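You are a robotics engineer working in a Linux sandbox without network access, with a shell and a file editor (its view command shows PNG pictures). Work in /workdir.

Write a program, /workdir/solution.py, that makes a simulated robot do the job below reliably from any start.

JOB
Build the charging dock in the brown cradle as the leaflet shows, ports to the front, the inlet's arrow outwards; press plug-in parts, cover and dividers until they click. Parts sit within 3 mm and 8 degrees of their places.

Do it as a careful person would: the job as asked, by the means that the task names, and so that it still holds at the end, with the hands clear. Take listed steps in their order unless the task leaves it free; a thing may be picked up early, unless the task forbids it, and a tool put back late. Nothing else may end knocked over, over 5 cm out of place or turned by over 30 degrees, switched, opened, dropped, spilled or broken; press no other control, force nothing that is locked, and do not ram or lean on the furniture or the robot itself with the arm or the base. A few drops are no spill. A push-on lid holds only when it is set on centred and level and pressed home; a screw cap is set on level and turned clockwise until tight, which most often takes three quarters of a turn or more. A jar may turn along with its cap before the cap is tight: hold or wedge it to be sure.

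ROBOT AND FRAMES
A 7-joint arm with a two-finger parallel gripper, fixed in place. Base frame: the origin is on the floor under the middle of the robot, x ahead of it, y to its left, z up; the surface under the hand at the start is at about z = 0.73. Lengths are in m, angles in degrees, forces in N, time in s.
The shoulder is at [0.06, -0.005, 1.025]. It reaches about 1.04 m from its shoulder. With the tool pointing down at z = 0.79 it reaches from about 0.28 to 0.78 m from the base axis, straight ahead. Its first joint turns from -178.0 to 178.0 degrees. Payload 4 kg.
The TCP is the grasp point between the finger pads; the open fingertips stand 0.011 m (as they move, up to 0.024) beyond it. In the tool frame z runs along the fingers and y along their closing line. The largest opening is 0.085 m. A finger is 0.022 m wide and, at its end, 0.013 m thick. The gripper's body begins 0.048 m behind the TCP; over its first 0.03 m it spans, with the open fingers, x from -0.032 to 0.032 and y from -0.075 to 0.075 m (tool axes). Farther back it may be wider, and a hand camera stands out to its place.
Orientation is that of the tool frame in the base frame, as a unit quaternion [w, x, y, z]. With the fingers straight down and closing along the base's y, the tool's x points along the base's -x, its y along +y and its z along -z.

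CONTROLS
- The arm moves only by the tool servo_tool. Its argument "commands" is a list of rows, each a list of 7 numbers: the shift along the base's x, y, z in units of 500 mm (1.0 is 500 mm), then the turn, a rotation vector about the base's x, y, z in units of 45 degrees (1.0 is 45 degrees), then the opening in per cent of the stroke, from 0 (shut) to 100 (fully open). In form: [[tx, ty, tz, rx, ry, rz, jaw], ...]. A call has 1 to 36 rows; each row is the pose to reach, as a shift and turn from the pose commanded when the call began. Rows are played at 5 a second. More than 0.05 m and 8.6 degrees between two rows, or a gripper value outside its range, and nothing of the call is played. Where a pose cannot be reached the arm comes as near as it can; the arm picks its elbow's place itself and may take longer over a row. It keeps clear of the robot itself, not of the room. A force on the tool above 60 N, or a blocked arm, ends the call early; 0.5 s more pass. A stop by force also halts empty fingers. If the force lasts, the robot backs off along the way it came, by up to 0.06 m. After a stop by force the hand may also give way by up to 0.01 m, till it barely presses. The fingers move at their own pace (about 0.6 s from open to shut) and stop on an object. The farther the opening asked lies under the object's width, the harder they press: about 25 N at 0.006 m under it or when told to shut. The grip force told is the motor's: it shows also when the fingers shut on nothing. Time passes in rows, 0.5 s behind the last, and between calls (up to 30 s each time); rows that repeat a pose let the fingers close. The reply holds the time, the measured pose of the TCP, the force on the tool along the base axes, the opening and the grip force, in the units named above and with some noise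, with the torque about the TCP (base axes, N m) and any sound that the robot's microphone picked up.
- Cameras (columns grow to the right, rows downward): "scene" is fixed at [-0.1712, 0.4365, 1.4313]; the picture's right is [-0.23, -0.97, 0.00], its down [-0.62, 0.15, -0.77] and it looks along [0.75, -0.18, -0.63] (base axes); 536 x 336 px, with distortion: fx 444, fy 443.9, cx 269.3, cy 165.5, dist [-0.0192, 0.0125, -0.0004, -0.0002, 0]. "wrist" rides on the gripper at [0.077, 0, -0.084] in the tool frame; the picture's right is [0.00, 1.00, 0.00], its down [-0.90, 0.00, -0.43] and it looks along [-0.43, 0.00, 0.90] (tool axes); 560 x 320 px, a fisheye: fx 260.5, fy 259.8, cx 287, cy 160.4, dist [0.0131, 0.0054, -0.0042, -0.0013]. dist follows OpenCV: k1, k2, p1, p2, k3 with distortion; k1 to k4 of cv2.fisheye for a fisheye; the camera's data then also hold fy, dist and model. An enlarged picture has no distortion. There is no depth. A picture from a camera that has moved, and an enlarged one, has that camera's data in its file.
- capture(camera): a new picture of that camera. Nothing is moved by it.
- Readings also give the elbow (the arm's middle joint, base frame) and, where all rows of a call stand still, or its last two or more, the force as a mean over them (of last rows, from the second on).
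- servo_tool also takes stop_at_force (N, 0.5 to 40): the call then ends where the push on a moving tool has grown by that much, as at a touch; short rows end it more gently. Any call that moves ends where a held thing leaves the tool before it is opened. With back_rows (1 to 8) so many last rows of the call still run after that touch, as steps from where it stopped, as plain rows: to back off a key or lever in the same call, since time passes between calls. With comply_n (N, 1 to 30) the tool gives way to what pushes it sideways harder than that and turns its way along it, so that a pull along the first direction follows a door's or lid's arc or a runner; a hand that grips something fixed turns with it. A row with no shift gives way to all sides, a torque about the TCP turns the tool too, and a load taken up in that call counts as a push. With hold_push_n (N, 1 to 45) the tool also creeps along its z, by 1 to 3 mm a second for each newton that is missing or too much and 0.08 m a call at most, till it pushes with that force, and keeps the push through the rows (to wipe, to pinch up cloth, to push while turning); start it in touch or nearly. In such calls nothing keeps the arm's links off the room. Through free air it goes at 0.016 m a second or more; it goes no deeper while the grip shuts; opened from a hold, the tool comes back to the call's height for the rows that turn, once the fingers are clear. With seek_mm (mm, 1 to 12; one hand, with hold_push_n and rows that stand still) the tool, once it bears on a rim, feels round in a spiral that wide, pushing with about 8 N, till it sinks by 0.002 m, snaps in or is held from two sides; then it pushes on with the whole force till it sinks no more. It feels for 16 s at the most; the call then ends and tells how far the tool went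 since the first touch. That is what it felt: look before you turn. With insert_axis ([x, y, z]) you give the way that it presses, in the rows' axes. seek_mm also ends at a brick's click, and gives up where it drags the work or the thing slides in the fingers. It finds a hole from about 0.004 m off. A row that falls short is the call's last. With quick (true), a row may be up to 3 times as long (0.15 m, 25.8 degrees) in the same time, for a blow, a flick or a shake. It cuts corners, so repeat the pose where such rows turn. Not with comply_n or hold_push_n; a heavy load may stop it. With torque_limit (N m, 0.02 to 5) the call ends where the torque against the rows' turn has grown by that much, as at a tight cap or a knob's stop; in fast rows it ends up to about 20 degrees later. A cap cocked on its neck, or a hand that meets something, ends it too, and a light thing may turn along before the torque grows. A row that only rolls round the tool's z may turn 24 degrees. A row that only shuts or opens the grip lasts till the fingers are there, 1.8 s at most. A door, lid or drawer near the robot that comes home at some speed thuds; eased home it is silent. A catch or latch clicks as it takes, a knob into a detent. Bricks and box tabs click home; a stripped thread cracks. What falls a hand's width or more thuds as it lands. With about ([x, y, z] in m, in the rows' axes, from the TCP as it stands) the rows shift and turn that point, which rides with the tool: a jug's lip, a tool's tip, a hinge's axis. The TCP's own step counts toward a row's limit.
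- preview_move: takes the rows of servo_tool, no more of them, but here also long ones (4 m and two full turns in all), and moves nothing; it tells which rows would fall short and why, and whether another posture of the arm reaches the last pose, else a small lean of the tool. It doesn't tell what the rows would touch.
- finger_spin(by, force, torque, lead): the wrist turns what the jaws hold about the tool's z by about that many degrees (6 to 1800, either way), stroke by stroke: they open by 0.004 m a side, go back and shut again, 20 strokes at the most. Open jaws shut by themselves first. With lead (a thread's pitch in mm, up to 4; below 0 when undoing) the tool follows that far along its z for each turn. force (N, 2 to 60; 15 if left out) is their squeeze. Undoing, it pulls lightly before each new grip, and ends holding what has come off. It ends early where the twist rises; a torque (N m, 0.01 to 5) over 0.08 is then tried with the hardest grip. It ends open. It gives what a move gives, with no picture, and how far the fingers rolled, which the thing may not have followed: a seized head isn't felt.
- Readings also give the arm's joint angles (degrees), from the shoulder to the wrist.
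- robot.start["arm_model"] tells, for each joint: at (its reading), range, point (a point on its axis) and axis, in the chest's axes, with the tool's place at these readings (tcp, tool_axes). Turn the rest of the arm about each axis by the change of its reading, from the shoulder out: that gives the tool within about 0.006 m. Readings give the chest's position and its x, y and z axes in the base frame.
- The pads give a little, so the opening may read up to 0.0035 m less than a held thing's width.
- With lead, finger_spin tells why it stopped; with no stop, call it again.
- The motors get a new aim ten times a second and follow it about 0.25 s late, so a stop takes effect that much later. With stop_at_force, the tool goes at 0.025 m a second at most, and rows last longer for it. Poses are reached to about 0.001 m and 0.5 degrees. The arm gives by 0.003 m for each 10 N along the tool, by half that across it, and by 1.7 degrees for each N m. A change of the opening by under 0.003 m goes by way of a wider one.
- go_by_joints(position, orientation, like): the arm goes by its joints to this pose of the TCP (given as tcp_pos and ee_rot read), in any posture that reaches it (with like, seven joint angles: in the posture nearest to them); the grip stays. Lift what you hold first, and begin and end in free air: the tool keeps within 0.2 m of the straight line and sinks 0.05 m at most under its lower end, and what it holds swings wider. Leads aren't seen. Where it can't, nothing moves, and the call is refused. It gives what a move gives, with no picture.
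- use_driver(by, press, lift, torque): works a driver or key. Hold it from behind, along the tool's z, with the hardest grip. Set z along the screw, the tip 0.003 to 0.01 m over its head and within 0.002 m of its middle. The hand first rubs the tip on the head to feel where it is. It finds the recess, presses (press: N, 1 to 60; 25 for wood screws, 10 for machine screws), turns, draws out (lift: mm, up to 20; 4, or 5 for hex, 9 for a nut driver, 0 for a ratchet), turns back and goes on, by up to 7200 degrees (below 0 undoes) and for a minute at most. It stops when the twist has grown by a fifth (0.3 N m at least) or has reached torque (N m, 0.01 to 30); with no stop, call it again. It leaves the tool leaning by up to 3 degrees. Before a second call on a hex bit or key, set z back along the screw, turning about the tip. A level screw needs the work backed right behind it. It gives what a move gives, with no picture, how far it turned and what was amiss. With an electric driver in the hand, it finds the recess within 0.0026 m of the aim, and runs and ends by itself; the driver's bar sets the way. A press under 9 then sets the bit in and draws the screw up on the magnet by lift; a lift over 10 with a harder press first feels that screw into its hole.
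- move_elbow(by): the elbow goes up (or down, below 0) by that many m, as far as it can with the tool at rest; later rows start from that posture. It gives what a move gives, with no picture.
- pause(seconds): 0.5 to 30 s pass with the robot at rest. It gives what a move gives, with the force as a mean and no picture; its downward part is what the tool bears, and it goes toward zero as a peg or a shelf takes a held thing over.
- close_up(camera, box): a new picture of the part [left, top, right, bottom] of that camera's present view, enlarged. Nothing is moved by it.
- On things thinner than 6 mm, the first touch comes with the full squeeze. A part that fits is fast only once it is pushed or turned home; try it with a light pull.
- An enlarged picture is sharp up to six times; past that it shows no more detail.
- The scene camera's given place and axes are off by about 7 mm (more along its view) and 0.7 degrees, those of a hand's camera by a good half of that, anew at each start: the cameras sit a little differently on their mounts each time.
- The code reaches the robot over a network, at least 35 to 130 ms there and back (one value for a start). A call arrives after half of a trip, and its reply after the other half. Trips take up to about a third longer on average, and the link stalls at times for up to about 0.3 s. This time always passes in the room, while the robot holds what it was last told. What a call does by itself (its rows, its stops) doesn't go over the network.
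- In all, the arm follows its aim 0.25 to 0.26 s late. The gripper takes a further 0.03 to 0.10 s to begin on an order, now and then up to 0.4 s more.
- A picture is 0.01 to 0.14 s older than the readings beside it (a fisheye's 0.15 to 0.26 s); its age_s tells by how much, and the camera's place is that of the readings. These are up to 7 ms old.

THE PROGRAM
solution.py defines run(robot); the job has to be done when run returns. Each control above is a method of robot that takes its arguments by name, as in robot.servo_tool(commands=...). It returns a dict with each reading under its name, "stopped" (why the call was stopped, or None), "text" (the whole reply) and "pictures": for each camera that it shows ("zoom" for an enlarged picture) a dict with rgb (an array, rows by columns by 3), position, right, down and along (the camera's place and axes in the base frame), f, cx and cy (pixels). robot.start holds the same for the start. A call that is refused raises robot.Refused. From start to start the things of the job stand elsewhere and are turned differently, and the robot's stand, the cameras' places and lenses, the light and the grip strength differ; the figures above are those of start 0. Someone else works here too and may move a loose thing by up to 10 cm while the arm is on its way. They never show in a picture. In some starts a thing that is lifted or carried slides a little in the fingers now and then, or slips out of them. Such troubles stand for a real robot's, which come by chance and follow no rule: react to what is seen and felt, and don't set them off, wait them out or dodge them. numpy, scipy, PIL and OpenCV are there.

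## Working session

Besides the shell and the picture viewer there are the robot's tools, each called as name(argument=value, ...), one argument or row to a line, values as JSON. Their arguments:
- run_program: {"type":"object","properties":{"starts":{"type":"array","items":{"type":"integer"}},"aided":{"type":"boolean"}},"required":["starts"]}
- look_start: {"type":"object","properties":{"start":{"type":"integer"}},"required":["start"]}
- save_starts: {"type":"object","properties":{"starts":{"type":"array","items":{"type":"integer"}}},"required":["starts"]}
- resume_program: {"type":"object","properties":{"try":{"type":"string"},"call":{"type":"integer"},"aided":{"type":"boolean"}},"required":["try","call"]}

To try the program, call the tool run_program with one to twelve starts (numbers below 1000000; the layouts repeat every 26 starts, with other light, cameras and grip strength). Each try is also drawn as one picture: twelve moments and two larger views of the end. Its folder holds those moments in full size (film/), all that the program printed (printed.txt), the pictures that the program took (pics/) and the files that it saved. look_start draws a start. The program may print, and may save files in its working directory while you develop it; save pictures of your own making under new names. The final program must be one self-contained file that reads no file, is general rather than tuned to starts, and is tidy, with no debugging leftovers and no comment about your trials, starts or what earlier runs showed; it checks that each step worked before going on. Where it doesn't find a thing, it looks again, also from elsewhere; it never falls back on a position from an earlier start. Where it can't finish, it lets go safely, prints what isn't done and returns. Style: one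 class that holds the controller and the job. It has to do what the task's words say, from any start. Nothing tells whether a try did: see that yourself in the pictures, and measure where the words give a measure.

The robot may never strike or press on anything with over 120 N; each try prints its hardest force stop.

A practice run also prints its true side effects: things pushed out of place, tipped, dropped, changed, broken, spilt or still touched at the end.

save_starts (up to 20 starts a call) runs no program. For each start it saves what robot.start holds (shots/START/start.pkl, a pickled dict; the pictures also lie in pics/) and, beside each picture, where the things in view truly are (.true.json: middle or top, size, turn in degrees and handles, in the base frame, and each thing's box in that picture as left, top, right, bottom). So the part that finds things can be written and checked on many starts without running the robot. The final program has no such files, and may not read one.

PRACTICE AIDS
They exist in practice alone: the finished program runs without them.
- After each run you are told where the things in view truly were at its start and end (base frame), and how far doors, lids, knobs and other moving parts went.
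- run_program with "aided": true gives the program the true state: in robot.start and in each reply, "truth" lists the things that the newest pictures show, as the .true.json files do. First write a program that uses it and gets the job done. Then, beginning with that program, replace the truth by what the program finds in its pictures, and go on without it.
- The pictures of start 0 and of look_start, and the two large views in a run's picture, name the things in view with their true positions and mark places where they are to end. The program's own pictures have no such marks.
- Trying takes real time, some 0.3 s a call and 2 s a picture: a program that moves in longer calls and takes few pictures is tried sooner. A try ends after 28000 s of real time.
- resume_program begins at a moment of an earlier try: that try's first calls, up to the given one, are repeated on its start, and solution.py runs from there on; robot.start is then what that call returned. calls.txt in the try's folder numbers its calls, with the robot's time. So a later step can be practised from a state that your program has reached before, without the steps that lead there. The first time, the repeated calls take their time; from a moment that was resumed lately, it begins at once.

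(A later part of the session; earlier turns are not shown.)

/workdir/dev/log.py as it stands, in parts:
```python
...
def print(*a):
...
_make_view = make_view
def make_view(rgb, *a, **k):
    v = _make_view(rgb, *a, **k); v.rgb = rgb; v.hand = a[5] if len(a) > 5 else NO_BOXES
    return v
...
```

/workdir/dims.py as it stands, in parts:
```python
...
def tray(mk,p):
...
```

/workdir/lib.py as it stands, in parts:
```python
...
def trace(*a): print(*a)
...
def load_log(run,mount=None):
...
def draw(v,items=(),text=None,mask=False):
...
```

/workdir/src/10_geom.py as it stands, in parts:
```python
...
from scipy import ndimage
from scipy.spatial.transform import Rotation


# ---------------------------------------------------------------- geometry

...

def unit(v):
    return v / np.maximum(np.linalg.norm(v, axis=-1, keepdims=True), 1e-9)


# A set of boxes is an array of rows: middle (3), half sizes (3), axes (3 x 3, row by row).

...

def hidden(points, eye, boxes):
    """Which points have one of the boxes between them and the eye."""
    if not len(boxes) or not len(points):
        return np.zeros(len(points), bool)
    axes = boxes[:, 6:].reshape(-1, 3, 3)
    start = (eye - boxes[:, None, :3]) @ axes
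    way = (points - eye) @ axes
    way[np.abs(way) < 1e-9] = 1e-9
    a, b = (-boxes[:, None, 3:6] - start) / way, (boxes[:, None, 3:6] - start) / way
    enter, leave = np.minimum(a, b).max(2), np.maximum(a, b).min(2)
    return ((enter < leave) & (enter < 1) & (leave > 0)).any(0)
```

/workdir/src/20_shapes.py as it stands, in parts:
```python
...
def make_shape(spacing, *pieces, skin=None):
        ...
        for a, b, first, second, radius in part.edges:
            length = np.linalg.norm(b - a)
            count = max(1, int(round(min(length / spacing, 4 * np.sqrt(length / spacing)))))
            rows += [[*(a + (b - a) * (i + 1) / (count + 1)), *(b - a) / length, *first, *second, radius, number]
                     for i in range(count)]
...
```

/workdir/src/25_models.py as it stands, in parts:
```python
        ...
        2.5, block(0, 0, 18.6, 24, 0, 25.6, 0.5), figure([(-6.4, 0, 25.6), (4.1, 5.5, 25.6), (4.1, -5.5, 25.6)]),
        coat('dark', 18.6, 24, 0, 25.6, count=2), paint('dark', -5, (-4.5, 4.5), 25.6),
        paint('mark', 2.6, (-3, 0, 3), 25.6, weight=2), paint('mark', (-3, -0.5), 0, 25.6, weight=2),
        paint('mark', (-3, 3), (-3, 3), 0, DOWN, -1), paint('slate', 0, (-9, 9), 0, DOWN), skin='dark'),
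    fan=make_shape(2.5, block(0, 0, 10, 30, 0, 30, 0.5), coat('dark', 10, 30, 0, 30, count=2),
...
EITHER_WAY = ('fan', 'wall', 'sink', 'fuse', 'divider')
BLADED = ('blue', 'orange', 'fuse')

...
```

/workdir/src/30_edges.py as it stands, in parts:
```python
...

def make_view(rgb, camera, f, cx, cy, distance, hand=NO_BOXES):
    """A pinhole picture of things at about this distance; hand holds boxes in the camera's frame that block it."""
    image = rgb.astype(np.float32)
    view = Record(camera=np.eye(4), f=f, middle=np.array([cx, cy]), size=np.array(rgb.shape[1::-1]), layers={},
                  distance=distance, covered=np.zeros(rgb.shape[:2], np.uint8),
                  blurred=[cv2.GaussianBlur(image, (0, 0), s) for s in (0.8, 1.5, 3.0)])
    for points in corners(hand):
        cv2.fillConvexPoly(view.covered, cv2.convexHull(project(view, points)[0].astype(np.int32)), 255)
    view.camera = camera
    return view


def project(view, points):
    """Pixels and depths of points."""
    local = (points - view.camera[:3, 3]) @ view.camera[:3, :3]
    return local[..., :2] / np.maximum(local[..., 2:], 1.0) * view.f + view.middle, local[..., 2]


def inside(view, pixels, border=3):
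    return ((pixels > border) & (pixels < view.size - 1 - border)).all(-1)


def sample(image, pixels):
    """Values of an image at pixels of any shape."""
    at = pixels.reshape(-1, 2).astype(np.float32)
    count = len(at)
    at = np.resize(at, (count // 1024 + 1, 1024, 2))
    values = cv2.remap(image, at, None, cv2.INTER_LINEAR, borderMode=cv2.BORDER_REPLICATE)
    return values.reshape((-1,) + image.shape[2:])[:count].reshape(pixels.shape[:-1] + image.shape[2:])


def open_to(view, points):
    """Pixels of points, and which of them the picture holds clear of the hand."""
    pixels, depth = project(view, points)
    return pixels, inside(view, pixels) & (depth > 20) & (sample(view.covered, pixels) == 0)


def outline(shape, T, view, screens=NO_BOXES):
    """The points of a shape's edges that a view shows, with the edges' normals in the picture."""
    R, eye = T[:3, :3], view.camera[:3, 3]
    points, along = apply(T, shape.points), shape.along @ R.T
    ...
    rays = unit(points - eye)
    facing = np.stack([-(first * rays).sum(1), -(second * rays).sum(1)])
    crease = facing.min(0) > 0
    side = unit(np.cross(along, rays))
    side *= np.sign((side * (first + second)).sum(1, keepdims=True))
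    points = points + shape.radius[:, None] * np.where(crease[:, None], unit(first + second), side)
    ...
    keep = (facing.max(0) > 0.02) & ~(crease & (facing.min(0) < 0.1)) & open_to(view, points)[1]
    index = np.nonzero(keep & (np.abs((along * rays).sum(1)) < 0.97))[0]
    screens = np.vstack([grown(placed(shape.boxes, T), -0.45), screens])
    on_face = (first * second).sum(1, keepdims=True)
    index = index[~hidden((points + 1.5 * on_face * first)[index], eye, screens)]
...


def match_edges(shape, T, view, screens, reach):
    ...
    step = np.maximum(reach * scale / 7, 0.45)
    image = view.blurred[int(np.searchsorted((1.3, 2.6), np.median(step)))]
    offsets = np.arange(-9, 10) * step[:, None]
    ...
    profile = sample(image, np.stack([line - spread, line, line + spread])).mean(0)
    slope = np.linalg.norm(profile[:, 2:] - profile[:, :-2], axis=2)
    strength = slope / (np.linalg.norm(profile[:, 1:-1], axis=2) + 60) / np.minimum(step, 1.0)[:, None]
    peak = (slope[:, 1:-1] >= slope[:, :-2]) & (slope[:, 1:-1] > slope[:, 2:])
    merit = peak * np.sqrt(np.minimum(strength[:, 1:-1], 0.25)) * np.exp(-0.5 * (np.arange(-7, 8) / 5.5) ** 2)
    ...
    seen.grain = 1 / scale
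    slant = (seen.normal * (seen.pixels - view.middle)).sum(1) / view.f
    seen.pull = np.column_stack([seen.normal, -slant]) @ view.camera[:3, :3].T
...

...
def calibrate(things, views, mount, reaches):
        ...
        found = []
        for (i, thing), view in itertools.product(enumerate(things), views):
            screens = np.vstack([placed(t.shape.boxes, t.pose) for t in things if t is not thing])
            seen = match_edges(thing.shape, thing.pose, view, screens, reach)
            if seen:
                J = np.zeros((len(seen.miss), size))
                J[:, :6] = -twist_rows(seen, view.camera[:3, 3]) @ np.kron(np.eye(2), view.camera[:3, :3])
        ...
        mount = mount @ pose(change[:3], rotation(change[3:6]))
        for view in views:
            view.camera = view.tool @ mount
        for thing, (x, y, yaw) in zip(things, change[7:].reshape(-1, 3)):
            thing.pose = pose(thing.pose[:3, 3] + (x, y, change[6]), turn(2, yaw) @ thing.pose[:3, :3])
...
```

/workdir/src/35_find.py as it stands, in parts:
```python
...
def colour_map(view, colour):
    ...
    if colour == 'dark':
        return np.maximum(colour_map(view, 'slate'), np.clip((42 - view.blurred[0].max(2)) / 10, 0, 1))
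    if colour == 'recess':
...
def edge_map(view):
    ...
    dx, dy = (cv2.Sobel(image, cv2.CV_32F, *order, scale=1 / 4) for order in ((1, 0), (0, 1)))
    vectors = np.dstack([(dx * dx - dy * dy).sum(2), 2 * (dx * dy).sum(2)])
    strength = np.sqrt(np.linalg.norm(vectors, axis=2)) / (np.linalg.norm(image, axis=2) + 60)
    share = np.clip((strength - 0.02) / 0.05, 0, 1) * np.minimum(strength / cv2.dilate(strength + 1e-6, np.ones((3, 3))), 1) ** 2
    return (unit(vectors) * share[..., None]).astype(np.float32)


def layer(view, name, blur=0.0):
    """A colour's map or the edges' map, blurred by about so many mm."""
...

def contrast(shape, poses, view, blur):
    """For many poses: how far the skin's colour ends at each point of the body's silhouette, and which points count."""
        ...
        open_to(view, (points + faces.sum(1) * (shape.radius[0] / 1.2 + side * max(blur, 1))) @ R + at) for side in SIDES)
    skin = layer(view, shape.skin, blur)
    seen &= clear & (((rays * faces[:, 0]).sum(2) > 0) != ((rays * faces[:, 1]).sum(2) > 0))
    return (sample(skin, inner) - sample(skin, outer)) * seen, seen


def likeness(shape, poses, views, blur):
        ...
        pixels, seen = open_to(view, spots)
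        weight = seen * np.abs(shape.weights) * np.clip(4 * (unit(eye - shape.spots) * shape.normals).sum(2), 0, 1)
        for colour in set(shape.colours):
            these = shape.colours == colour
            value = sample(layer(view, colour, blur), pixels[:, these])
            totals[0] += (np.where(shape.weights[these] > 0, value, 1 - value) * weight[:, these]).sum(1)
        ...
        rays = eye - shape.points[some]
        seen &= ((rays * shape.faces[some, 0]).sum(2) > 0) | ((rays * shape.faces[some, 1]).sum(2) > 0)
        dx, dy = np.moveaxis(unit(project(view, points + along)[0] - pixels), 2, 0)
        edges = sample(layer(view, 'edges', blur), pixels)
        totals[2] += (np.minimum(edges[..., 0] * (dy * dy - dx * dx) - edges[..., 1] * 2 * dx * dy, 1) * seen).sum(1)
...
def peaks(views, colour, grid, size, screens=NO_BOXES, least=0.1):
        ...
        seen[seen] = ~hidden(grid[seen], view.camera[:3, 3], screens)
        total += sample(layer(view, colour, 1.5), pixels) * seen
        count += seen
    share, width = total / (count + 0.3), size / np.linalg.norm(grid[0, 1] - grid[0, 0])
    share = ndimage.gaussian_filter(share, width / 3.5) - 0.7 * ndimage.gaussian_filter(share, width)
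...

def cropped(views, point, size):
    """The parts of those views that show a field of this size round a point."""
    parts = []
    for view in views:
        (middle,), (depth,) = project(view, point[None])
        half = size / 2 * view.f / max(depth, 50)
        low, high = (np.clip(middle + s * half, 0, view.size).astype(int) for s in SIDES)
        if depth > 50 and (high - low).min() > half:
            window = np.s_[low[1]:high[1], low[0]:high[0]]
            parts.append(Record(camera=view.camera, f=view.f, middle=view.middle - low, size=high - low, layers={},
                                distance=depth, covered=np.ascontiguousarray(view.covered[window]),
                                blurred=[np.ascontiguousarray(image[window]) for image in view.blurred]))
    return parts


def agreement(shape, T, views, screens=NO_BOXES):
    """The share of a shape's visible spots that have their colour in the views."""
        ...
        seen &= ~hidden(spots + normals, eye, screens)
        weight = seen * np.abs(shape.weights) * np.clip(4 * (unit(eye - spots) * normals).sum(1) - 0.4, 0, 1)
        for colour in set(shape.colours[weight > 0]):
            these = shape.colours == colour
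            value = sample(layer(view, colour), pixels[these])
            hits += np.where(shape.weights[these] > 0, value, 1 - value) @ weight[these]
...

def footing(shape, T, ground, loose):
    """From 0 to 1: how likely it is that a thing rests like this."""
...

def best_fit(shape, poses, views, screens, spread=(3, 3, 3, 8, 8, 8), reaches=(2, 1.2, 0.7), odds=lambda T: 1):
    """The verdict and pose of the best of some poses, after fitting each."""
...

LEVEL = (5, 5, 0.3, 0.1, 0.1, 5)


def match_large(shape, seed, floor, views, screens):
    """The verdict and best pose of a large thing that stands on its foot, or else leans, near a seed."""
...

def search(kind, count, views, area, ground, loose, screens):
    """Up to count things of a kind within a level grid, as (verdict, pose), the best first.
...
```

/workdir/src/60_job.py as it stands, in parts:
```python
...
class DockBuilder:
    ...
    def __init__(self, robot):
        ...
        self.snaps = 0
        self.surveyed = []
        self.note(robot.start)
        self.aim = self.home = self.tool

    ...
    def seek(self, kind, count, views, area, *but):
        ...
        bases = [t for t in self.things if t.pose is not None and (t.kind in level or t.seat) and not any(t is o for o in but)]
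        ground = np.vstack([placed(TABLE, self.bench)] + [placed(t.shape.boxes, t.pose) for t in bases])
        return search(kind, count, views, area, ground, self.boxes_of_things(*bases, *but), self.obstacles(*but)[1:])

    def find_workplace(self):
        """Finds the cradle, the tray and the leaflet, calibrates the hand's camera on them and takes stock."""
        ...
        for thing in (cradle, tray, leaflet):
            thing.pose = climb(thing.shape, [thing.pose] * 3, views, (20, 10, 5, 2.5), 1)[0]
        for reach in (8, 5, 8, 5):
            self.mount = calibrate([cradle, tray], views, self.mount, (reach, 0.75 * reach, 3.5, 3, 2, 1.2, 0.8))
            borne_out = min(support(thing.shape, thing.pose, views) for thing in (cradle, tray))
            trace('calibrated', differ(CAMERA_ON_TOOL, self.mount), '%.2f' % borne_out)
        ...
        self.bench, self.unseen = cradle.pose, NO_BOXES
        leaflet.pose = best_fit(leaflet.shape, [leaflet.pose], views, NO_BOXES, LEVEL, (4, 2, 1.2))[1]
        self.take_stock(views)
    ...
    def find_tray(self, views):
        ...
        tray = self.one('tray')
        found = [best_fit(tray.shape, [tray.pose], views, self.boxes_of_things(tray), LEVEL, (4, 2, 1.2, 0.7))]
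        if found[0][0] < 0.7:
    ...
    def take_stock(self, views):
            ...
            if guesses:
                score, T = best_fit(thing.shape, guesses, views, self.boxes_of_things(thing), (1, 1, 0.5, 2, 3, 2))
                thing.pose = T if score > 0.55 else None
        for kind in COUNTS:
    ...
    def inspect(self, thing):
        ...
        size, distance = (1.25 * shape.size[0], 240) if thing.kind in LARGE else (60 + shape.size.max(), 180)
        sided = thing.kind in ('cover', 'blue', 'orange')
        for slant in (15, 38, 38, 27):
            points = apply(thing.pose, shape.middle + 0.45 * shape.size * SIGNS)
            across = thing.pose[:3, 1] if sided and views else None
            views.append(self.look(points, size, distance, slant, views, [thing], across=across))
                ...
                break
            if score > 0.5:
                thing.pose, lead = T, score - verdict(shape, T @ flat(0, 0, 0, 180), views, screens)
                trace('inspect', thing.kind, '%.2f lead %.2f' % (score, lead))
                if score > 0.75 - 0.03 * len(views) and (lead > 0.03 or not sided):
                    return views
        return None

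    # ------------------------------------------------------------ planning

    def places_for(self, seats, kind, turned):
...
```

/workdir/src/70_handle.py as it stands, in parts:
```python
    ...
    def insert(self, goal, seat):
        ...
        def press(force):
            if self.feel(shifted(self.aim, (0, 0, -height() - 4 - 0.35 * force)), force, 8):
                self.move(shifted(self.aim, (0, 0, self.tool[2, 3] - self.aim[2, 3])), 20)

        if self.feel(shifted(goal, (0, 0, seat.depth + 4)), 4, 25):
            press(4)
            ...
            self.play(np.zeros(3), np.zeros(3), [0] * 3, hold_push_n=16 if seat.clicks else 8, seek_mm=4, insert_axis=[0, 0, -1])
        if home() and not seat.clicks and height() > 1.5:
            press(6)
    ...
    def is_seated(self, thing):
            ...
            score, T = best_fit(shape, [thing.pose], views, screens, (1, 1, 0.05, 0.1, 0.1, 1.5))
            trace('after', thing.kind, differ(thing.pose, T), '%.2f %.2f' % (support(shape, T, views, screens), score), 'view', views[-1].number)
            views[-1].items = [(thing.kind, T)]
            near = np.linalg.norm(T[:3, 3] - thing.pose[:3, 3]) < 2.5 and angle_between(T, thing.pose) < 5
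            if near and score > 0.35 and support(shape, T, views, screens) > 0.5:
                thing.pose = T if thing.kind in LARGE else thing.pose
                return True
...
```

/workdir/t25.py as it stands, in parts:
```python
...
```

```bash
cd /workdir && cp -r src tmp/src_v1 && cat > ed.py <<'E'
def sub(f,a,b,n=1):
    s=open(f).read(); assert s.count(a)==n,(f,a,s.count(a)); open(f,'w').write(s.replace(a,b))
def between(f,a,b,new):
    s=open(f).read(); i=s.index(a); j=s.index(b,i) if b else len(s); open(f,'w').write(s[:i]+new+s[j:])
E
python3 - <<'E'
from ed import *
f='src/10_geom.py'
between(f,"def unit(v)","# A set of boxes",'''def dot(a, b):
    return np.einsum('...i,...i', a, b)


def unit(v):
    return v / np.sqrt(dot(v, v) + 1e-18)[..., None]


''')
between(f,"def hidden(",None,'''def hidden(points, eye, boxes):
    """Which points have one of the boxes between them and the eye."""
    if not len(points):
        return np.zeros(0, bool)
    axes = boxes[:, 6:].reshape(-1, 3, 3)
    start = np.einsum('bi,bij->jb', eye - boxes[:, :3], axes)[..., None]

    def crossed(these, ends, margin):
        way, half = axes[these].transpose(2, 0, 1) @ (ends - eye).T + 1e-9, boxes[these, 3:6].T[..., None] + margin
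        a, b = (-half - start[:, these]) / way, (half - start[:, these]) / way
        enter, leave = np.minimum(a, b).max(0), np.maximum(a, b).min(0)
        return (enter < leave) & (enter < 1) & (leave > 0)

    middle = points.mean(0, keepdims=True)
    near = crossed(slice(None), middle, np.sqrt(dot(points - middle, points - middle).max()))[:, 0]
    return crossed(near, points, 0).any(0)
''')
f='src/30_edges.py'
between(f,"def make_view(","def sample(",'''def make_view(rgb, camera, f, cx, cy, distance, hand=NO_BOXES):
    """A pinhole picture of things at about this distance; hand holds boxes in the camera's frame that block it."""
    view = Record(rgb=rgb, camera=np.eye(4), f=f, middle=np.array([cx, cy]), size=np.array(rgb.shape[1::-1]),
                  distance=distance, covered=np.zeros(rgb.shape[:2], np.uint8), layers={})
    for points in corners(hand):
        cv2.fillConvexPoly(view.covered, cv2.convexHull(project(view, points)[0].astype(np.int32)), 255)
    view.camera = camera
    return view


def blurred(view, grade=0):
    if grade not in view.layers:
        view.layers[grade] = cv2.GaussianBlur(view.rgb.astype(np.float32), (0, 0), (0.8, 1.5, 3.0)[grade])
    return view.layers[grade]


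def project(view, points):
    """Pixels and depths of points."""
    local = view.camera[:3, :3].T @ points.reshape(-1, 3).T - (view.camera[:3, 3] @ view.camera[:3, :3])[:, None]
    pixels = local[:2] * (view.f / np.maximum(local[2], 1.0)) + view.middle[:, None]
    return pixels.T.reshape(*points.shape[:-1], 2), local[2].reshape(points.shape[:-1])


''')
between(f,"def sample(","def outline(",'''def sample(image, pixels):
    """Values of an image at pixels of any shape."""
    count = pixels.size // 2
    at = np.zeros((count // 256 + 1, 256, 2), np.float32)
    at.reshape(-1, 2)[:count] = pixels.reshape(-1, 2)
    values = cv2.remap(image, at, None, cv2.INTER_LINEAR, borderMode=cv2.BORDER_REPLICATE)
    return values.reshape((-1,) + image.shape[2:])[:count].reshape(pixels.shape[:-1] + image.shape[2:])


def open_to(view, points):
    """Pixels of points, and which of them the picture holds clear of its border and of the hand."""
    pixels, depth = project(view, points)
    x, y = pixels[..., 0], pixels[..., 1]
    inside = (x > 3) & (y > 3) & (x < view.size[0] - 4) & (y < view.size[1] - 4) & (depth > 20)
    return pixels, inside & (sample(view.covered, pixels) == 0)


''')
sub(f,"facing = np.stack([-(first * rays).sum(1), -(second * rays).sum(1)])","facing = -np.stack([dot(first, rays), dot(second, rays)])")
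sub(f,"side *= np.sign((side * (first + second)).sum(1, keepdims=True))","side *= np.sign(dot(side, first + second))[:, None]")
sub(f,"np.abs((along * rays).sum(1))","np.abs(dot(along, rays))")
sub(f,"on_face = (first * second).sum(1, keepdims=True)","on_face = dot(first, second)[:, None]")
sub(f,"image = view.blurred[int(np.searchsorted((1.3, 2.6), np.median(step)))]","image = blurred(view, int(np.searchsorted((1.3, 2.6), step.mean())))")
sub(f,'''    slope = np.linalg.norm(profile[:, 2:] - profile[:, :-2], axis=2)
    strength = slope / (np.linalg.norm(profile[:, 1:-1], axis=2) + 60) / np.minimum(step, 1.0)[:, None]
''','''    slope = length(profile[:, 2:] - profile[:, :-2])
    strength = slope / (length(profile[:, 1:-1]) + 60) / np.minimum(step, 1.0)[:, None]
''')
sub(f,"slant = (seen.normal * (seen.pixels - view.middle)).sum(1) / view.f","slant = dot(seen.normal, seen.pixels - view.middle) / view.f")
sub(f,'''        for (i, thing), view in itertools.product(enumerate(things), views):
''','''        for view, (i, thing) in itertools.product(views, enumerate(things)):
''')
sub(f,'''            seen = match_edges(thing.shape, thing.pose, view, screens, reach)
''','''            seen = match_edges(thing.shape, thing.pose, view, screens, reach)
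            view.layers.clear()
''')
sub('src/10_geom.py','''def unit(v):
    return v / np.sqrt(dot(v, v) + 1e-18)[..., None]
''','''def length(v):
    return np.sqrt(dot(v, v))


def unit(v):
    return v / np.maximum(length(v), 1e-9)[..., None]
''')
sub('src/10_geom.py',"np.sqrt(dot(points - middle, points - middle).max())","length(points - middle).max()")
f='src/35_find.py'
s=open(f).read().replace("view.blurred[0]","blurred(view)"); open(f,'w').write(s)
sub(f,"np.clip((42 - blurred(view).max(2)) / 10, 0, 1)","np.clip((42 - np.max(cv2.split(blurred(view)), 0)) / 10, 0, 1)")
sub(f,"light, size = blurred(view).mean(2),","light, size = np.mean(cv2.split(blurred(view)), 0),")
sub(f,"light = blurred(view).min(2)","light = np.min(cv2.split(blurred(view)), 0)")
sub(f,'''    vectors = np.dstack([(dx * dx - dy * dy).sum(2), 2 * (dx * dy).sum(2)])
    strength = np.sqrt(np.linalg.norm(vectors, axis=2)) / (np.linalg.norm(image, axis=2) + 60)
''','''    vectors = np.dstack([dot(dx, dx) - dot(dy, dy), 2 * dot(dx, dy)])
    strength = np.sqrt(length(vectors)) / (length(image) + 60)
''')
sub(f,"return (unit(vectors) * share[..., None]).astype(np.float32)","return unit(vectors) * share[..., None]")
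between(f,"def layer(","def contrast(",'''def read(view, name, pixels, blur=0.0):
    """Values of a colour's map or of the edges' map, blurred by about so many mm."""
    level = int(round(2 * np.log2(max(blur * view.f / view.distance, 1))))
    if (name, 0) not in view.layers:
        view.layers[name, 0] = (edge_map(view) if name == 'edges' else colour_map(view, name)).astype(np.float32)
    if (name, level) not in view.layers:
        sigma = 2 ** (level / 2)
        shrink = max(1, int(sigma / 1.4))
        small = cv2.resize(view.layers[name, 0], np.maximum(view.size // shrink, 1), interpolation=cv2.INTER_AREA)
        gain = float(np.hypot(1, sigma)) if name == 'edges' else 1
        view.layers[name, level] = gain * cv2.GaussianBlur(small, (0, 0), sigma / shrink)
    image = view.layers[name, level]
    scale = image.shape[1::-1] / view.size
    return sample(image, pixels if (scale == 1).all() else pixels * scale + (scale - 1) / 2)


''')
sub(f,'''    skin = layer(view, shape.skin, blur)
    seen &= clear & (((rays * faces[:, 0]).sum(2) > 0) != ((rays * faces[:, 1]).sum(2) > 0))
    return (sample(skin, inner) - sample(skin, outer)) * seen, seen
''','''    seen &= clear & ((dot(rays, faces[:, 0]) > 0) != (dot(rays, faces[:, 1]) > 0))
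    return (read(view, shape.skin, inner, blur) - read(view, shape.skin, outer, blur)) * seen, seen
''')
sub(f,"np.clip(4 * (unit(eye - shape.spots) * shape.normals).sum(2), 0, 1)","np.clip(4 * dot(unit(eye - shape.spots), shape.normals), 0, 1)")
sub(f,"value = sample(layer(view, colour, blur), pixels[:, these])","value = read(view, colour, pixels[:, these], blur)")
sub(f,"seen &= ((rays * shape.faces[some, 0]).sum(2) > 0) | ((rays * shape.faces[some, 1]).sum(2) > 0)","seen &= (dot(rays, shape.faces[some, 0]) > 0) | (dot(rays, shape.faces[some, 1]) > 0)")
sub(f,"edges = sample(layer(view, 'edges', blur), pixels)","edges = read(view, 'edges', pixels, blur)")
sub(f,'''        total += sample(layer(view, colour, 1.5), pixels) * seen
        count += seen
''','''        total += read(view, colour, pixels, 1.5) * seen
        count += seen
        view.layers.clear()
''')
between(f,"def cropped(","def agreement(",'''def cropped(views, point, size):
    """The parts of those views, five at most, that best show a field of this size round a point."""
    parts = []
    for view in views:
        (middle,), (depth,) = project(view, point[None])
        half = size / 2 * view.f / max(depth, 50)
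        low, high = (np.clip(middle + s * half, 0, view.size).astype(int) for s in SIDES)
        if depth > 50 and (high - low).min() > half:
            window = np.s_[low[1]:high[1], low[0]:high[0]]
            parts.append(Record(rgb=view.rgb[window], camera=view.camera, f=view.f, middle=view.middle - low, size=high - low,
                                distance=depth, covered=np.ascontiguousarray(view.covered[window]), layers={}))
    return sorted(parts, key=lambda part: -np.prod(part.size) * part.distance / part.f ** 2)[:5]


''')
sub(f,"np.clip(4 * (unit(eye - spots) * normals).sum(1) - 0.4, 0, 1)","np.clip(4 * dot(unit(eye - spots), normals) - 0.4, 0, 1)")
sub(f,"value = sample(layer(view, colour), pixels[these])","value = read(view, colour, pixels[these])")
f='src/60_job.py'
sub(f,'''            for view in views:
                view.layers.clear()
''','')
sub(f,'''                score, T = best_fit(thing.shape, guesses, views, self.boxes_of_things(thing), (1, 1, 0.5, 2, 3, 2))
''','''                score, T = max((best_fit(thing.shape, [T], views_of(thing.shape, T, views), self.boxes_of_things(thing), STANDING)
                                for T in guesses), key=lambda found: found[0])
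''')
sub(f,"found = [best_fit(tray.shape, [tray.pose], views, self.boxes_of_things(tray), LEVEL, (4, 2, 1.2, 0.7))]","found = [best_fit(tray.shape, [tray.pose], views_of(tray.shape, tray.pose, views), self.boxes_of_things(tray), LEVEL, (4, 2, 1.2, 0.7))]")
sub(f,"thing.pose = climb(thing.shape, [thing.pose] * 3, views, (20, 10, 5, 2.5), 1)[0]","thing.pose = climb(thing.shape, [thing.pose] * 3, views_of(thing.shape, thing.pose, views), (20, 10, 5, 2.5), 1)[0]")
sub(f,"borne_out = min(support(thing.shape, thing.pose, views) for thing in (cradle, tray))","borne_out = min(support(t.shape, t.pose, views_of(t.shape, t.pose, views)) for t in (cradle, tray))")
sub(f,"best_fit(leaflet.shape, [leaflet.pose], views, NO_BOXES","best_fit(leaflet.shape, [leaflet.pose], views_of(leaflet.shape, leaflet.pose, views), NO_BOXES")
f='src/35_find.py'
sub(f,"def agreement(",'''def views_of(shape, T, views):
    return cropped(views, apply(T, shape.spots.mean(0)), 50 + length(shape.size))


def agreement(''')
sub(f,"LEVEL = (5, 5, 0.3, 0.1, 0.1, 5)\n","LEVEL = (5, 5, 0.3, 0.1, 0.1, 5)\nSTANDING = (1, 1, 0.5, 2, 3, 2)\n")
sub('src/20_shapes.py',"            length = np.linalg.norm(b - a)\n            count = max(1, int(round(min(length / spacing, 4 * np.sqrt(length / spacing)))))","            steps = length(b - a) / spacing\n            count = max(1, int(round(min(steps, 4 * np.sqrt(steps)))))")
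sub('src/20_shapes.py',"*(b - a) / length,","*unit(b - a),")
sub('dev/log.py',"v = _make_view(rgb, *a, **k); v.rgb = rgb;","v = _make_view(rgb, *a, **k);")
sub('src/10_geom.py',"from scipy.spatial.transform import Rotation\n","from scipy.spatial.transform import Rotation\n\ncv2.setNumThreads(1)\n")
E
grep -n "length" src/20_shapes.py src/25_models.py | head -20; python3 t25.py 2>&1 | cut -c1-150 | grep -v "^$"
```

```text
src/20_shapes.py:12:def block(x, y, length, width, z0, z1, radius=0.0, edges='all', solid=True):
src/20_shapes.py:14:    middle, size, E = np.array([x, y, (z0 + z1) / 2]), np.array([length, width, z1 - z0], float), np.eye(3)
src/20_shapes.py:34:def rim(x, y, length, width, z):
src/20_shapes.py:36:    return figure([(x + a * length / 2, y + b * width / 2, z) for a, b in ((-1, -1), (1, -1), (1, 1), (-1, 1))])
src/20_shapes.py:44:def coat(colour, length, width, z0, z1, inset=1.5, count=3):
src/20_shapes.py:46:    ends, spots = np.array([(-length / 2, length / 2), (-width / 2, width / 2), (z0, z1)]), []
src/20_shapes.py:58:            steps = length(b - a) / spacing
src/25_models.py:58:        *[rim(x, -33, length, width, 14) for x, length, width in TRAY_SLOTS],
import peak MB 81
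[(np.int64(560), np.int64(560)), (np.int64(560), np.int64(560)), (np.int64(560), np.int64(560))]
views peak MB 125
tray 0.85 (-0.0 -0.0 -0.0 | 0.0 0.0 0.0)
found cover 0.94 [717. -41. 748.]
found case 0.92 [522. 376. 738.]
found board 0.87 [838. -19. 739.]
found blue 0.87 [433. 184. 737.]
found blue 0.87 [492. 105. 737.]
found blue 0.80 [595.   7. 737.]
found orange 0.93 [689.  81. 743.]
found orange 0.80 [628. 189. 739.]
found fuse 0.90 [703. 172. 751.]
found inlet 0.71 [603. 215. 743.]
found fan 0.89 [501. 321. 745.]
found sink 0.74 [560. 417. 742.]
found sink 0.68 [663. 183. 742.]
52.78056764602661
stock peak MB 250
         5110015 function calls (5104161 primitive calls) in 52.780 seconds
   Ordered by: internal time
   List reduced from 329 to 14 due to restriction <14>
   ncalls  tottime  percall  cumtime  percall filename:lineno(function)
      888    4.799    0.005   24.235    0.027 /workdir/tmp/all.py:710(likeness)
    43779    4.605    0.000    4.815    0.000 /workdir/tmp/all.py:496(project)
    54756    3.943    0.000    3.943    0.000 {remap}
    22512    3.758    0.000    4.569    0.000 /workdir/tmp/all.py:139(crossed)
   137730    3.713    0.000    3.713    0.000 {built-in method numpy._core._multiarray_umath.c_einsum}
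     6849    2.651    0.000   15.001    0.002 /workdir/tmp/all.py:542(match_edges)
    54756    2.342    0.000    6.916    0.000 /workdir/tmp/all.py:503(sample)
   194566    2.208    0.000    2.208    0.000 {method 'reduce' of 'numpy.ufunc' objects}
  989/849    1.803    0.002    3.358    0.004 /workdir/tmp/all.py:649(colour_map)
     6849    1.664    0.000    8.835    0.001 /workdir/tmp/all.py:520(outline)
    23066    1.414    0.000   10.283    0.000 /workdir/tmp/all.py:683(read)
    13050    1.374    0.000    4.067    0.000 /workdir/tmp/all.py:704(<genexpr>)
    25422    1.328    0.000    7.422    0.000 /workdir/tmp/all.py:512(open_to)
     3607    1.094    0.000    1.094    0.000 {GaussianBlur}
```

```bash
cd /workdir && python3 - <<'E'
from ed import *
f='src/35_find.py'
between(f,"def footing(","def best_fit(",'''def footing(shape, T, world):
    """From 0 to 1: how likely it is that a thing rests like this."""
    boxes = placed(shape.boxes, T)
    afloat, sunk = gap(boxes, np.vstack([world.ground, world.loose]), 10), -gap(boxes, world.firm, 1)
    leaning = np.abs(T[2, :3]).max() < 0.96
    return (1 - 0.03 * np.clip(max(afloat, sunk) - 1, 0, 8)) * (1 - 0.04 * leaning) * (1 - 0.04 * (T[2, 2] < 0.98))


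''')
between(f,"def search(",None,'''def search(kind, count, views, area, world):
    """Up to count things of a kind within a level grid, as (verdict, pose), the best first.

    world has the boxes of the ground that they may stand on, of its firm part without pockets, of the loose things and
    of all that screens the view; and its mirages are points where a closer look has found no such thing.
    """
    shape, (colour, height, size) = SHAPES[kind], SIGNS_OF[kind]
    seeds = peaks(views, colour, area + (0, 0, height), size, world.screens)
    seeds = seeds[~plumb(seeds, world.loose).any(0)]

    def trust(point):
        return 0.85 ** sum(length((point - mirage)[:2]) < 15 for mirage in world.mirages)

    if kind in LARGE:
        found = [match_large(shape, seed, floor, cropped(views, seed, 2 * shape.size[0]), world.screens)
                 for seed in seeds[:3] for floor in floors_at(seed, world.ground, 0)]
    else:
        trials = []
        for seed in seeds[:16]:
            near = cropped(views, seed, 45 + shape.size.max())
            starts = np.array([flat(*seed[:2], floor, yaw) @ resting(shape, R) for floor in floors_at(seed, world.ground, 10)
                               for R in FACES_DOWN for yaw in range(0, 360, 30)])
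            first = starts[np.argsort(-likeness(shape, starts, near, 3))[:8]]
            trials.append((trust(seed) * likeness(shape, climb(shape, first, near, (4, 2), 1), near, 1)[0], starts, seed))
        trials.sort(key=lambda trial: -trial[0])
        found = [match_small(shape, starts, cropped(views, seed, 45 + shape.size.max()), world.screens,
                             lambda T: footing(shape, T, world)) for _, starts, seed in trials[:count + 2]]
    kept, taken = [], world.loose
    for score, T in sorted(found, key=lambda f: -f[0] * trust(apply(f[1], shape.middle))):
        if len(kept) < count and gap(placed(shape.boxes, T), taken) > -3:
            kept.append((score, T))
            taken = np.vstack([taken, placed(shape.boxes, T)])
    return kept
''')
sub(f,"def match_large(",'''def lead(kind, T, views, screens):
    """By how much the views bear out a pose better than they do the thing turned end for end."""
    shape, body = SHAPES[kind], pose(SHAPES[kind].boxes[0, :3] * (0, 0, 1))
    turned = [T @ body @ pose(R=turn(axis, 180)) @ inverse(body) for axis in ((0, 1, 2) if kind == 'inlet' else (2,))]
    return verdict(shape, T, views, screens) - max(verdict(shape, U, views, screens) for U in turned)


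def match_large(''')
f='src/60_job.py'
between(f,"        ground = np.vstack([placed(TABLE, self.bench)] +","    def find_workplace(",'''        ground = [placed(TABLE, self.bench)] + [placed(t.shape.boxes, t.pose) for t in bases]
        firm = ground[:1] + [boxes for t, boxes in zip(bases, ground[1:]) if t.kind == 'cradle']
        world = Record(ground=np.vstack(ground), firm=np.vstack(firm), loose=self.boxes_of_things(*bases, *but),
                       screens=self.obstacles(*but)[1:], mirages=self.mirages.get(kind, ()))
        return search(kind, count, views, area, world)

''')
sub(f,"        self.surveyed = []\n","        self.surveyed = []\n        self.mirages = {}\n")
between(f,"            if score > 0.5:\n                thing.pose, lead","    # ------------------------------------------------------------ planning",'''            if score > 0.5:
                thing.pose, sure = T, not sided or lead(thing.kind, T, views, screens) > 0.03
                trace('inspect', thing.kind, '%.2f lead %.2f' % (score, lead(thing.kind, T, views, screens)))
                if score > (0.69, 0.64, 0.55)[len(views) - 2] and (sure or len(views) == 4 and thing.kind not in LARGE):
                    return views
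        self.mirages.setdefault(thing.kind, []).append(apply(thing.pose, shape.middle))
        return None

''')
sub(f,'''        sided = thing.kind in ('cover', 'blue', 'orange')
''','''        sided = thing.kind not in EITHER_WAY
''')
sub(f,"across = thing.pose[:3, 1] if sided and views else None","across = thing.pose[:3, TELLING_AXES[thing.kind]] if views and thing.kind in TELLING_AXES else None")
sub('src/25_models.py',"BLADED = (","TELLING_AXES = dict(cover=1, blue=1, orange=1, inlet=2)\nBLADED = (")
f='src/70_handle.py'
sub(f,'''            if near and score > 0.35 and support(shape, T, views, screens) > 0.5:
''','''            right_way = lead(thing.kind, T, views, screens) > (0.015 if thing.kind == 'inlet' else -0.06)
            if near and score > 0.35 and support(shape, T, views, screens) > 0.5 and (right_way or thing.kind in EITHER_WAY):
''')
sub(f,"'%.2f %.2f' % (support(shape, T, views, screens), score)","'%.2f %.2f lead %.2f' % (support(shape, T, views, screens), score, lead(thing.kind, T, views, screens))")
between(f,"        if self.feel(shifted(goal, (0, 0, seat.depth + 4)), 4, 25):","        if home() and not seat.clicks",'''        def wriggle(force, reach):
            self.play(np.zeros(3), np.zeros(3), [0] * 3, hold_push_n=force, seek_mm=reach, insert_axis=[0, 0, -1])

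        def short_by(low, high):
            return not home() and low < height() < high and self.held and self.holds()

        if self.feel(shifted(goal, (0, 0, seat.depth + 4)), 4, 25):
            press(4)
        if short_by(-9, seat.depth - 0.5):
            press(10 if seat.clicks else 7)
        if short_by(seat.depth - 1.5, seat.depth + 8):
            wriggle(8, 3)
        for force in (16, 24) if seat.clicks else (7,):
            if short_by(-9, seat.depth - 0.5):
                press(force)
        if short_by(-9, seat.depth + 8):
            wriggle(16 if seat.clicks else 8, 4)
''')
sub(f,'''                self.move(shifted(self.aim, (0, 0, self.tool[2, 3] - self.aim[2, 3])), 20)

        def wriggle''','''                self.move(shifted(self.aim, (0, 0, self.tool[2, 3] - self.aim[2, 3])), 20)

        def wriggle''')
E
cat > t26.py <<'E'
from lib import *
import re
for run in ('022_start12','014_start0','014_start3','014_start5'):
    d=load_log(run); o=[]
    for k,n in re.findall(r' after (\w+) .* view (\d+)',open(f'runs/{run}/trace.txt').read()):
        if k in EITHER_WAY: continue
        v=d.views[int(n)]; b=restore(v.log['state'],0); T=v.log['items'][0][1]
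        th=min(b.all_of(k),key=lambda t:length(t.pose[:3,3]-T[:3,3]))
        o.append('%s %.2f'%(k,lead(k,T,[v],b.obstacles(th)[1:])))
    print(run,o)
E
python3 t26.py; python3 t25.py 2>&1 | grep "sink\|peak\|^[0-9]"
```

```text
022_start12 ['case 0.08', 'board 0.87', 'inlet 0.05', 'blue -0.04', 'orange -0.00', 'blue 0.00', 'blue 0.01', 'blue 0.19', 'orange -0.00', 'cover -0.00']
014_start0 ['case 0.11', 'board 0.87', 'inlet -0.01', 'blue -0.02', 'orange 0.00', 'blue 0.01', 'blue -0.05', 'orange 0.00', 'cover 0.00']
014_start3 ['case 0.12', 'board 0.78', 'inlet -0.03', 'blue -0.03', 'orange -0.00', 'blue -0.05', 'blue -0.09', 'orange 0.00', 'cover 0.00']
014_start5 ['case 0.09', 'board 0.70', 'inlet -0.02']
import peak MB 81
views peak MB 125
found sink 0.74 [560. 417. 742.]
found sink 0.67 [355. 264. 743.]
56.33680295944214
stock peak MB 219
```

```bash
cd /workdir && grep -h "inlet" runs/014_start[035]/trace.txt runs/022_start12/trace.txt | grep "after\|hover\|inspect" | cut -c1-120; python3 - <<'E'
from lib import *
import re
ims=[]
for run in ('014_start0','014_start3','014_start5','022_start12'):
    d=load_log(run); tr=open(f'runs/{run}/trace.txt').read()
    for pat in ('hover','after'):
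        n=int(re.findall(pat+r' inlet .* view (\d+)',tr)[-1]); v=d.views[n]
        T=[T for k,T,s in v.log['things'] if k=='inlet'][0]
        c=cropped([v],apply(T,(0,0,13)),50)[0]
        ims.append(cv2.resize(draw(c,[(SHAPES['inlet'],T)]),(340,340),interpolation=cv2.INTER_CUBIC))
mont(ims,'tmp/a.png',4,1)
E
```

```text
 336 inspect inlet 0.85 lead 0.10
 348 hover inlet verdict 0.83 change (0.1 0.1 -0.7 | -0.8 0.4 -0.9) view 38
 379 after inlet (0.7 0.7 -0.0 | -0.0 -0.0 0.5) 0.65 0.64 view 40
 412 inspect inlet 0.83 lead 0.12
 432 hover inlet verdict 0.91 change (-0.0 0.2 0.3 | -0.3 0.7 0.5) view 42
 467 after inlet (-0.4 0.1 -0.0 | -0.0 0.0 0.7) 0.66 0.57 view 44
 329 inspect inlet 0.66 lead 0.06
 337 inspect inlet 0.63 lead 0.07
 354 inspect inlet 0.66 lead 0.09
 373 hover inlet verdict 0.49 change (0.3 0.2 -0.6 | -0.7 0.5 -0.1) view 40
 403 after inlet (0.0 0.0 -0.0 | -0.0 0.0 0.3) 0.81 0.65 view 42
 533 inspect inlet 0.71 lead 0.10
 551 hover inlet verdict 0.60 change (0.3 -0.1 -0.3 | 0.3 0.8 0.4) view 44
 593 inspect inlet 0.64 lead 0.01
 618 inspect inlet 0.64 lead 0.04
 633 inspect inlet 0.68 lead 0.06
 655 inspect inlet 0.68 lead 0.08
 672 inspect inlet 0.66 lead 0.06
 694 hover inlet verdict 0.76 change (0.3 0.1 0.3 | 0.1 -0.6 0.3) view 53
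 734 after inlet (0.3 0.7 -0.0 | 0.0 0.0 0.4) 0.81 0.73 view 56
```

View /workdir/tmp/a.png

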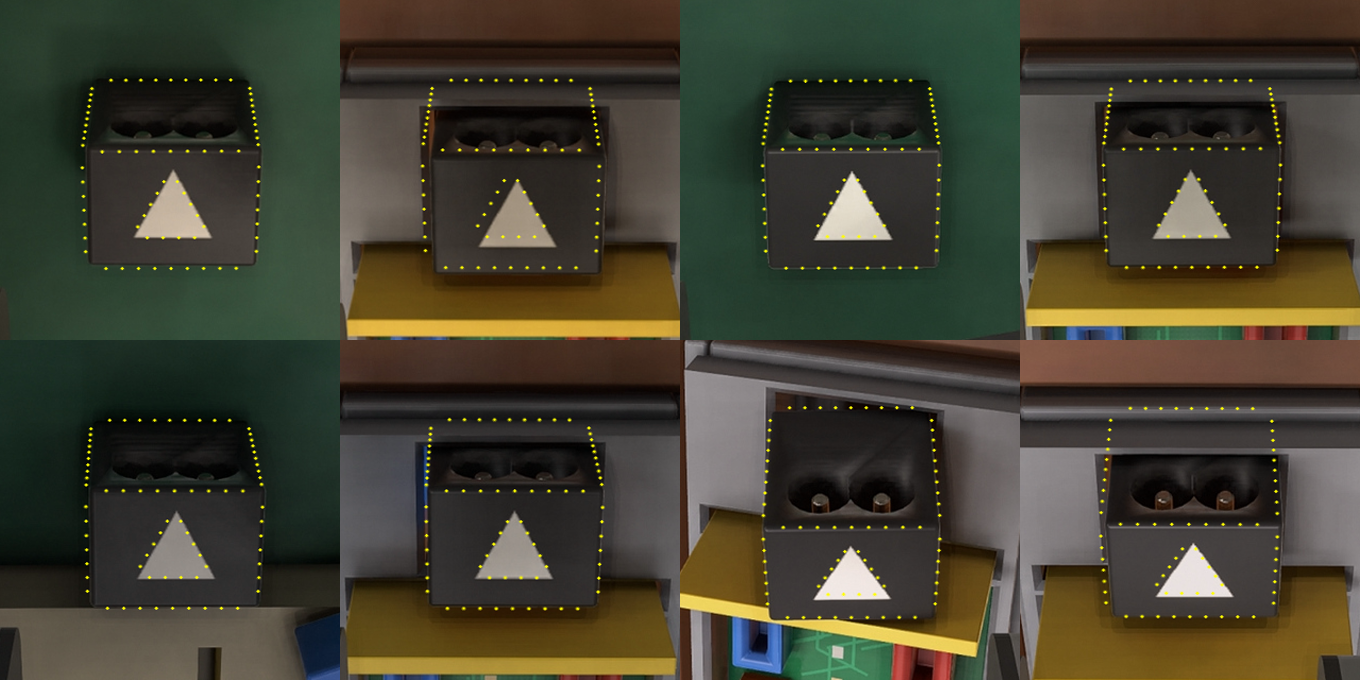

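```bash
cd /workdir && python3 - <<'E'
from ed import *
f='src/35_find.py'
sub(f,"    return verdict(shape, T, views, screens) - max(verdict(shape, U, views, screens) for U in turned)\n",
"""    scores = [np.sqrt(support(shape, U, views, screens) * agreement(shape, U, views, screens)) for U in (T, *turned)]
    return scores[0] - max(scores[1:])
""")
sub('src/25_models.py',"paint('dark', -5, (-4.5, 4.5), 25.6),","paint('mark', -3, (-4, 4), 25.6, weight=-2),")
sub('src/25_models.py',"paint('mark', (-3, 3), (-3, 3), 0, DOWN, -1)","paint('mark', (-2, 0, 2), (-1, 1), 0, DOWN, -2)")
E
cat > t26.py <<'E'
from lib import *
import re
for run in ('022_start12','014_start0','014_start3','014_start5'):
    d=load_log(run); o=[]; tr=open(f'runs/{run}/trace.txt').read()
    for w,k,n in re.findall(r' (after|hover) (\w+) .* view (\d+)',tr):
        if k in EITHER_WAY or k=='board': continue
        n=int(n); v=d.views[n]; b=restore(v.log['state'],0)
        th=min(b.all_of(k),key=lambda t:length(apply(t.pose,t.shape.middle)-v.log['point']))
        vs=[v] if w=='after' else d.views[n-2:n]
        T=v.log['items'][0][1] if w=='after' else th.pose
        o.append('%s%s %.2f'%(k,'*'*(w=='after'),lead(k,T,vs,b.obstacles(th)[1:])))
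    print(run,', '.join(o))
E
python3 t26.py
```

```text
022_start12 case 0.12, case* 0.08, inlet 0.25, inlet 0.23, inlet* 0.25, blue 0.21, blue 0.17, blue* -0.00, orange 0.33, orange 0.23, orange* -0.00, blue 0.27, blue 0.25, blue* 0.00, blue 0.22, blue 0.19, blue 0.18, blue 0.17, blue* -0.00, blue* 0.28, orange 0.22, orange* -0.00, cover 0.11, cover* -0.00
014_start0 case 0.11, case* 0.11, inlet 0.22, inlet* 0.21, blue 0.26, blue* 0.00, orange 0.13, orange* 0.00, blue 0.22, blue 0.23, blue 0.14, blue* -0.00, blue 0.23, blue 0.25, blue 0.07, blue* 0.00, orange 0.19, orange* 0.00, cover 0.11, cover* 0.00
014_start3 case 0.14, case* 0.12, inlet 0.25, inlet* 0.20, blue 0.28, blue 0.25, blue 0.15, blue* -0.00, orange 0.09, orange* -0.00, blue 0.25, blue 0.24, blue 0.22, blue* 0.00, blue 0.25, blue 0.29, blue 0.14, blue* -0.00, orange 0.15, orange 0.20, orange* 0.00, cover 0.11, cover* 0.00
014_start5 blue 0.24, case 0.13, case* 0.09, inlet 0.23, inlet* 0.28, blue 0.25, blue 0.30
```

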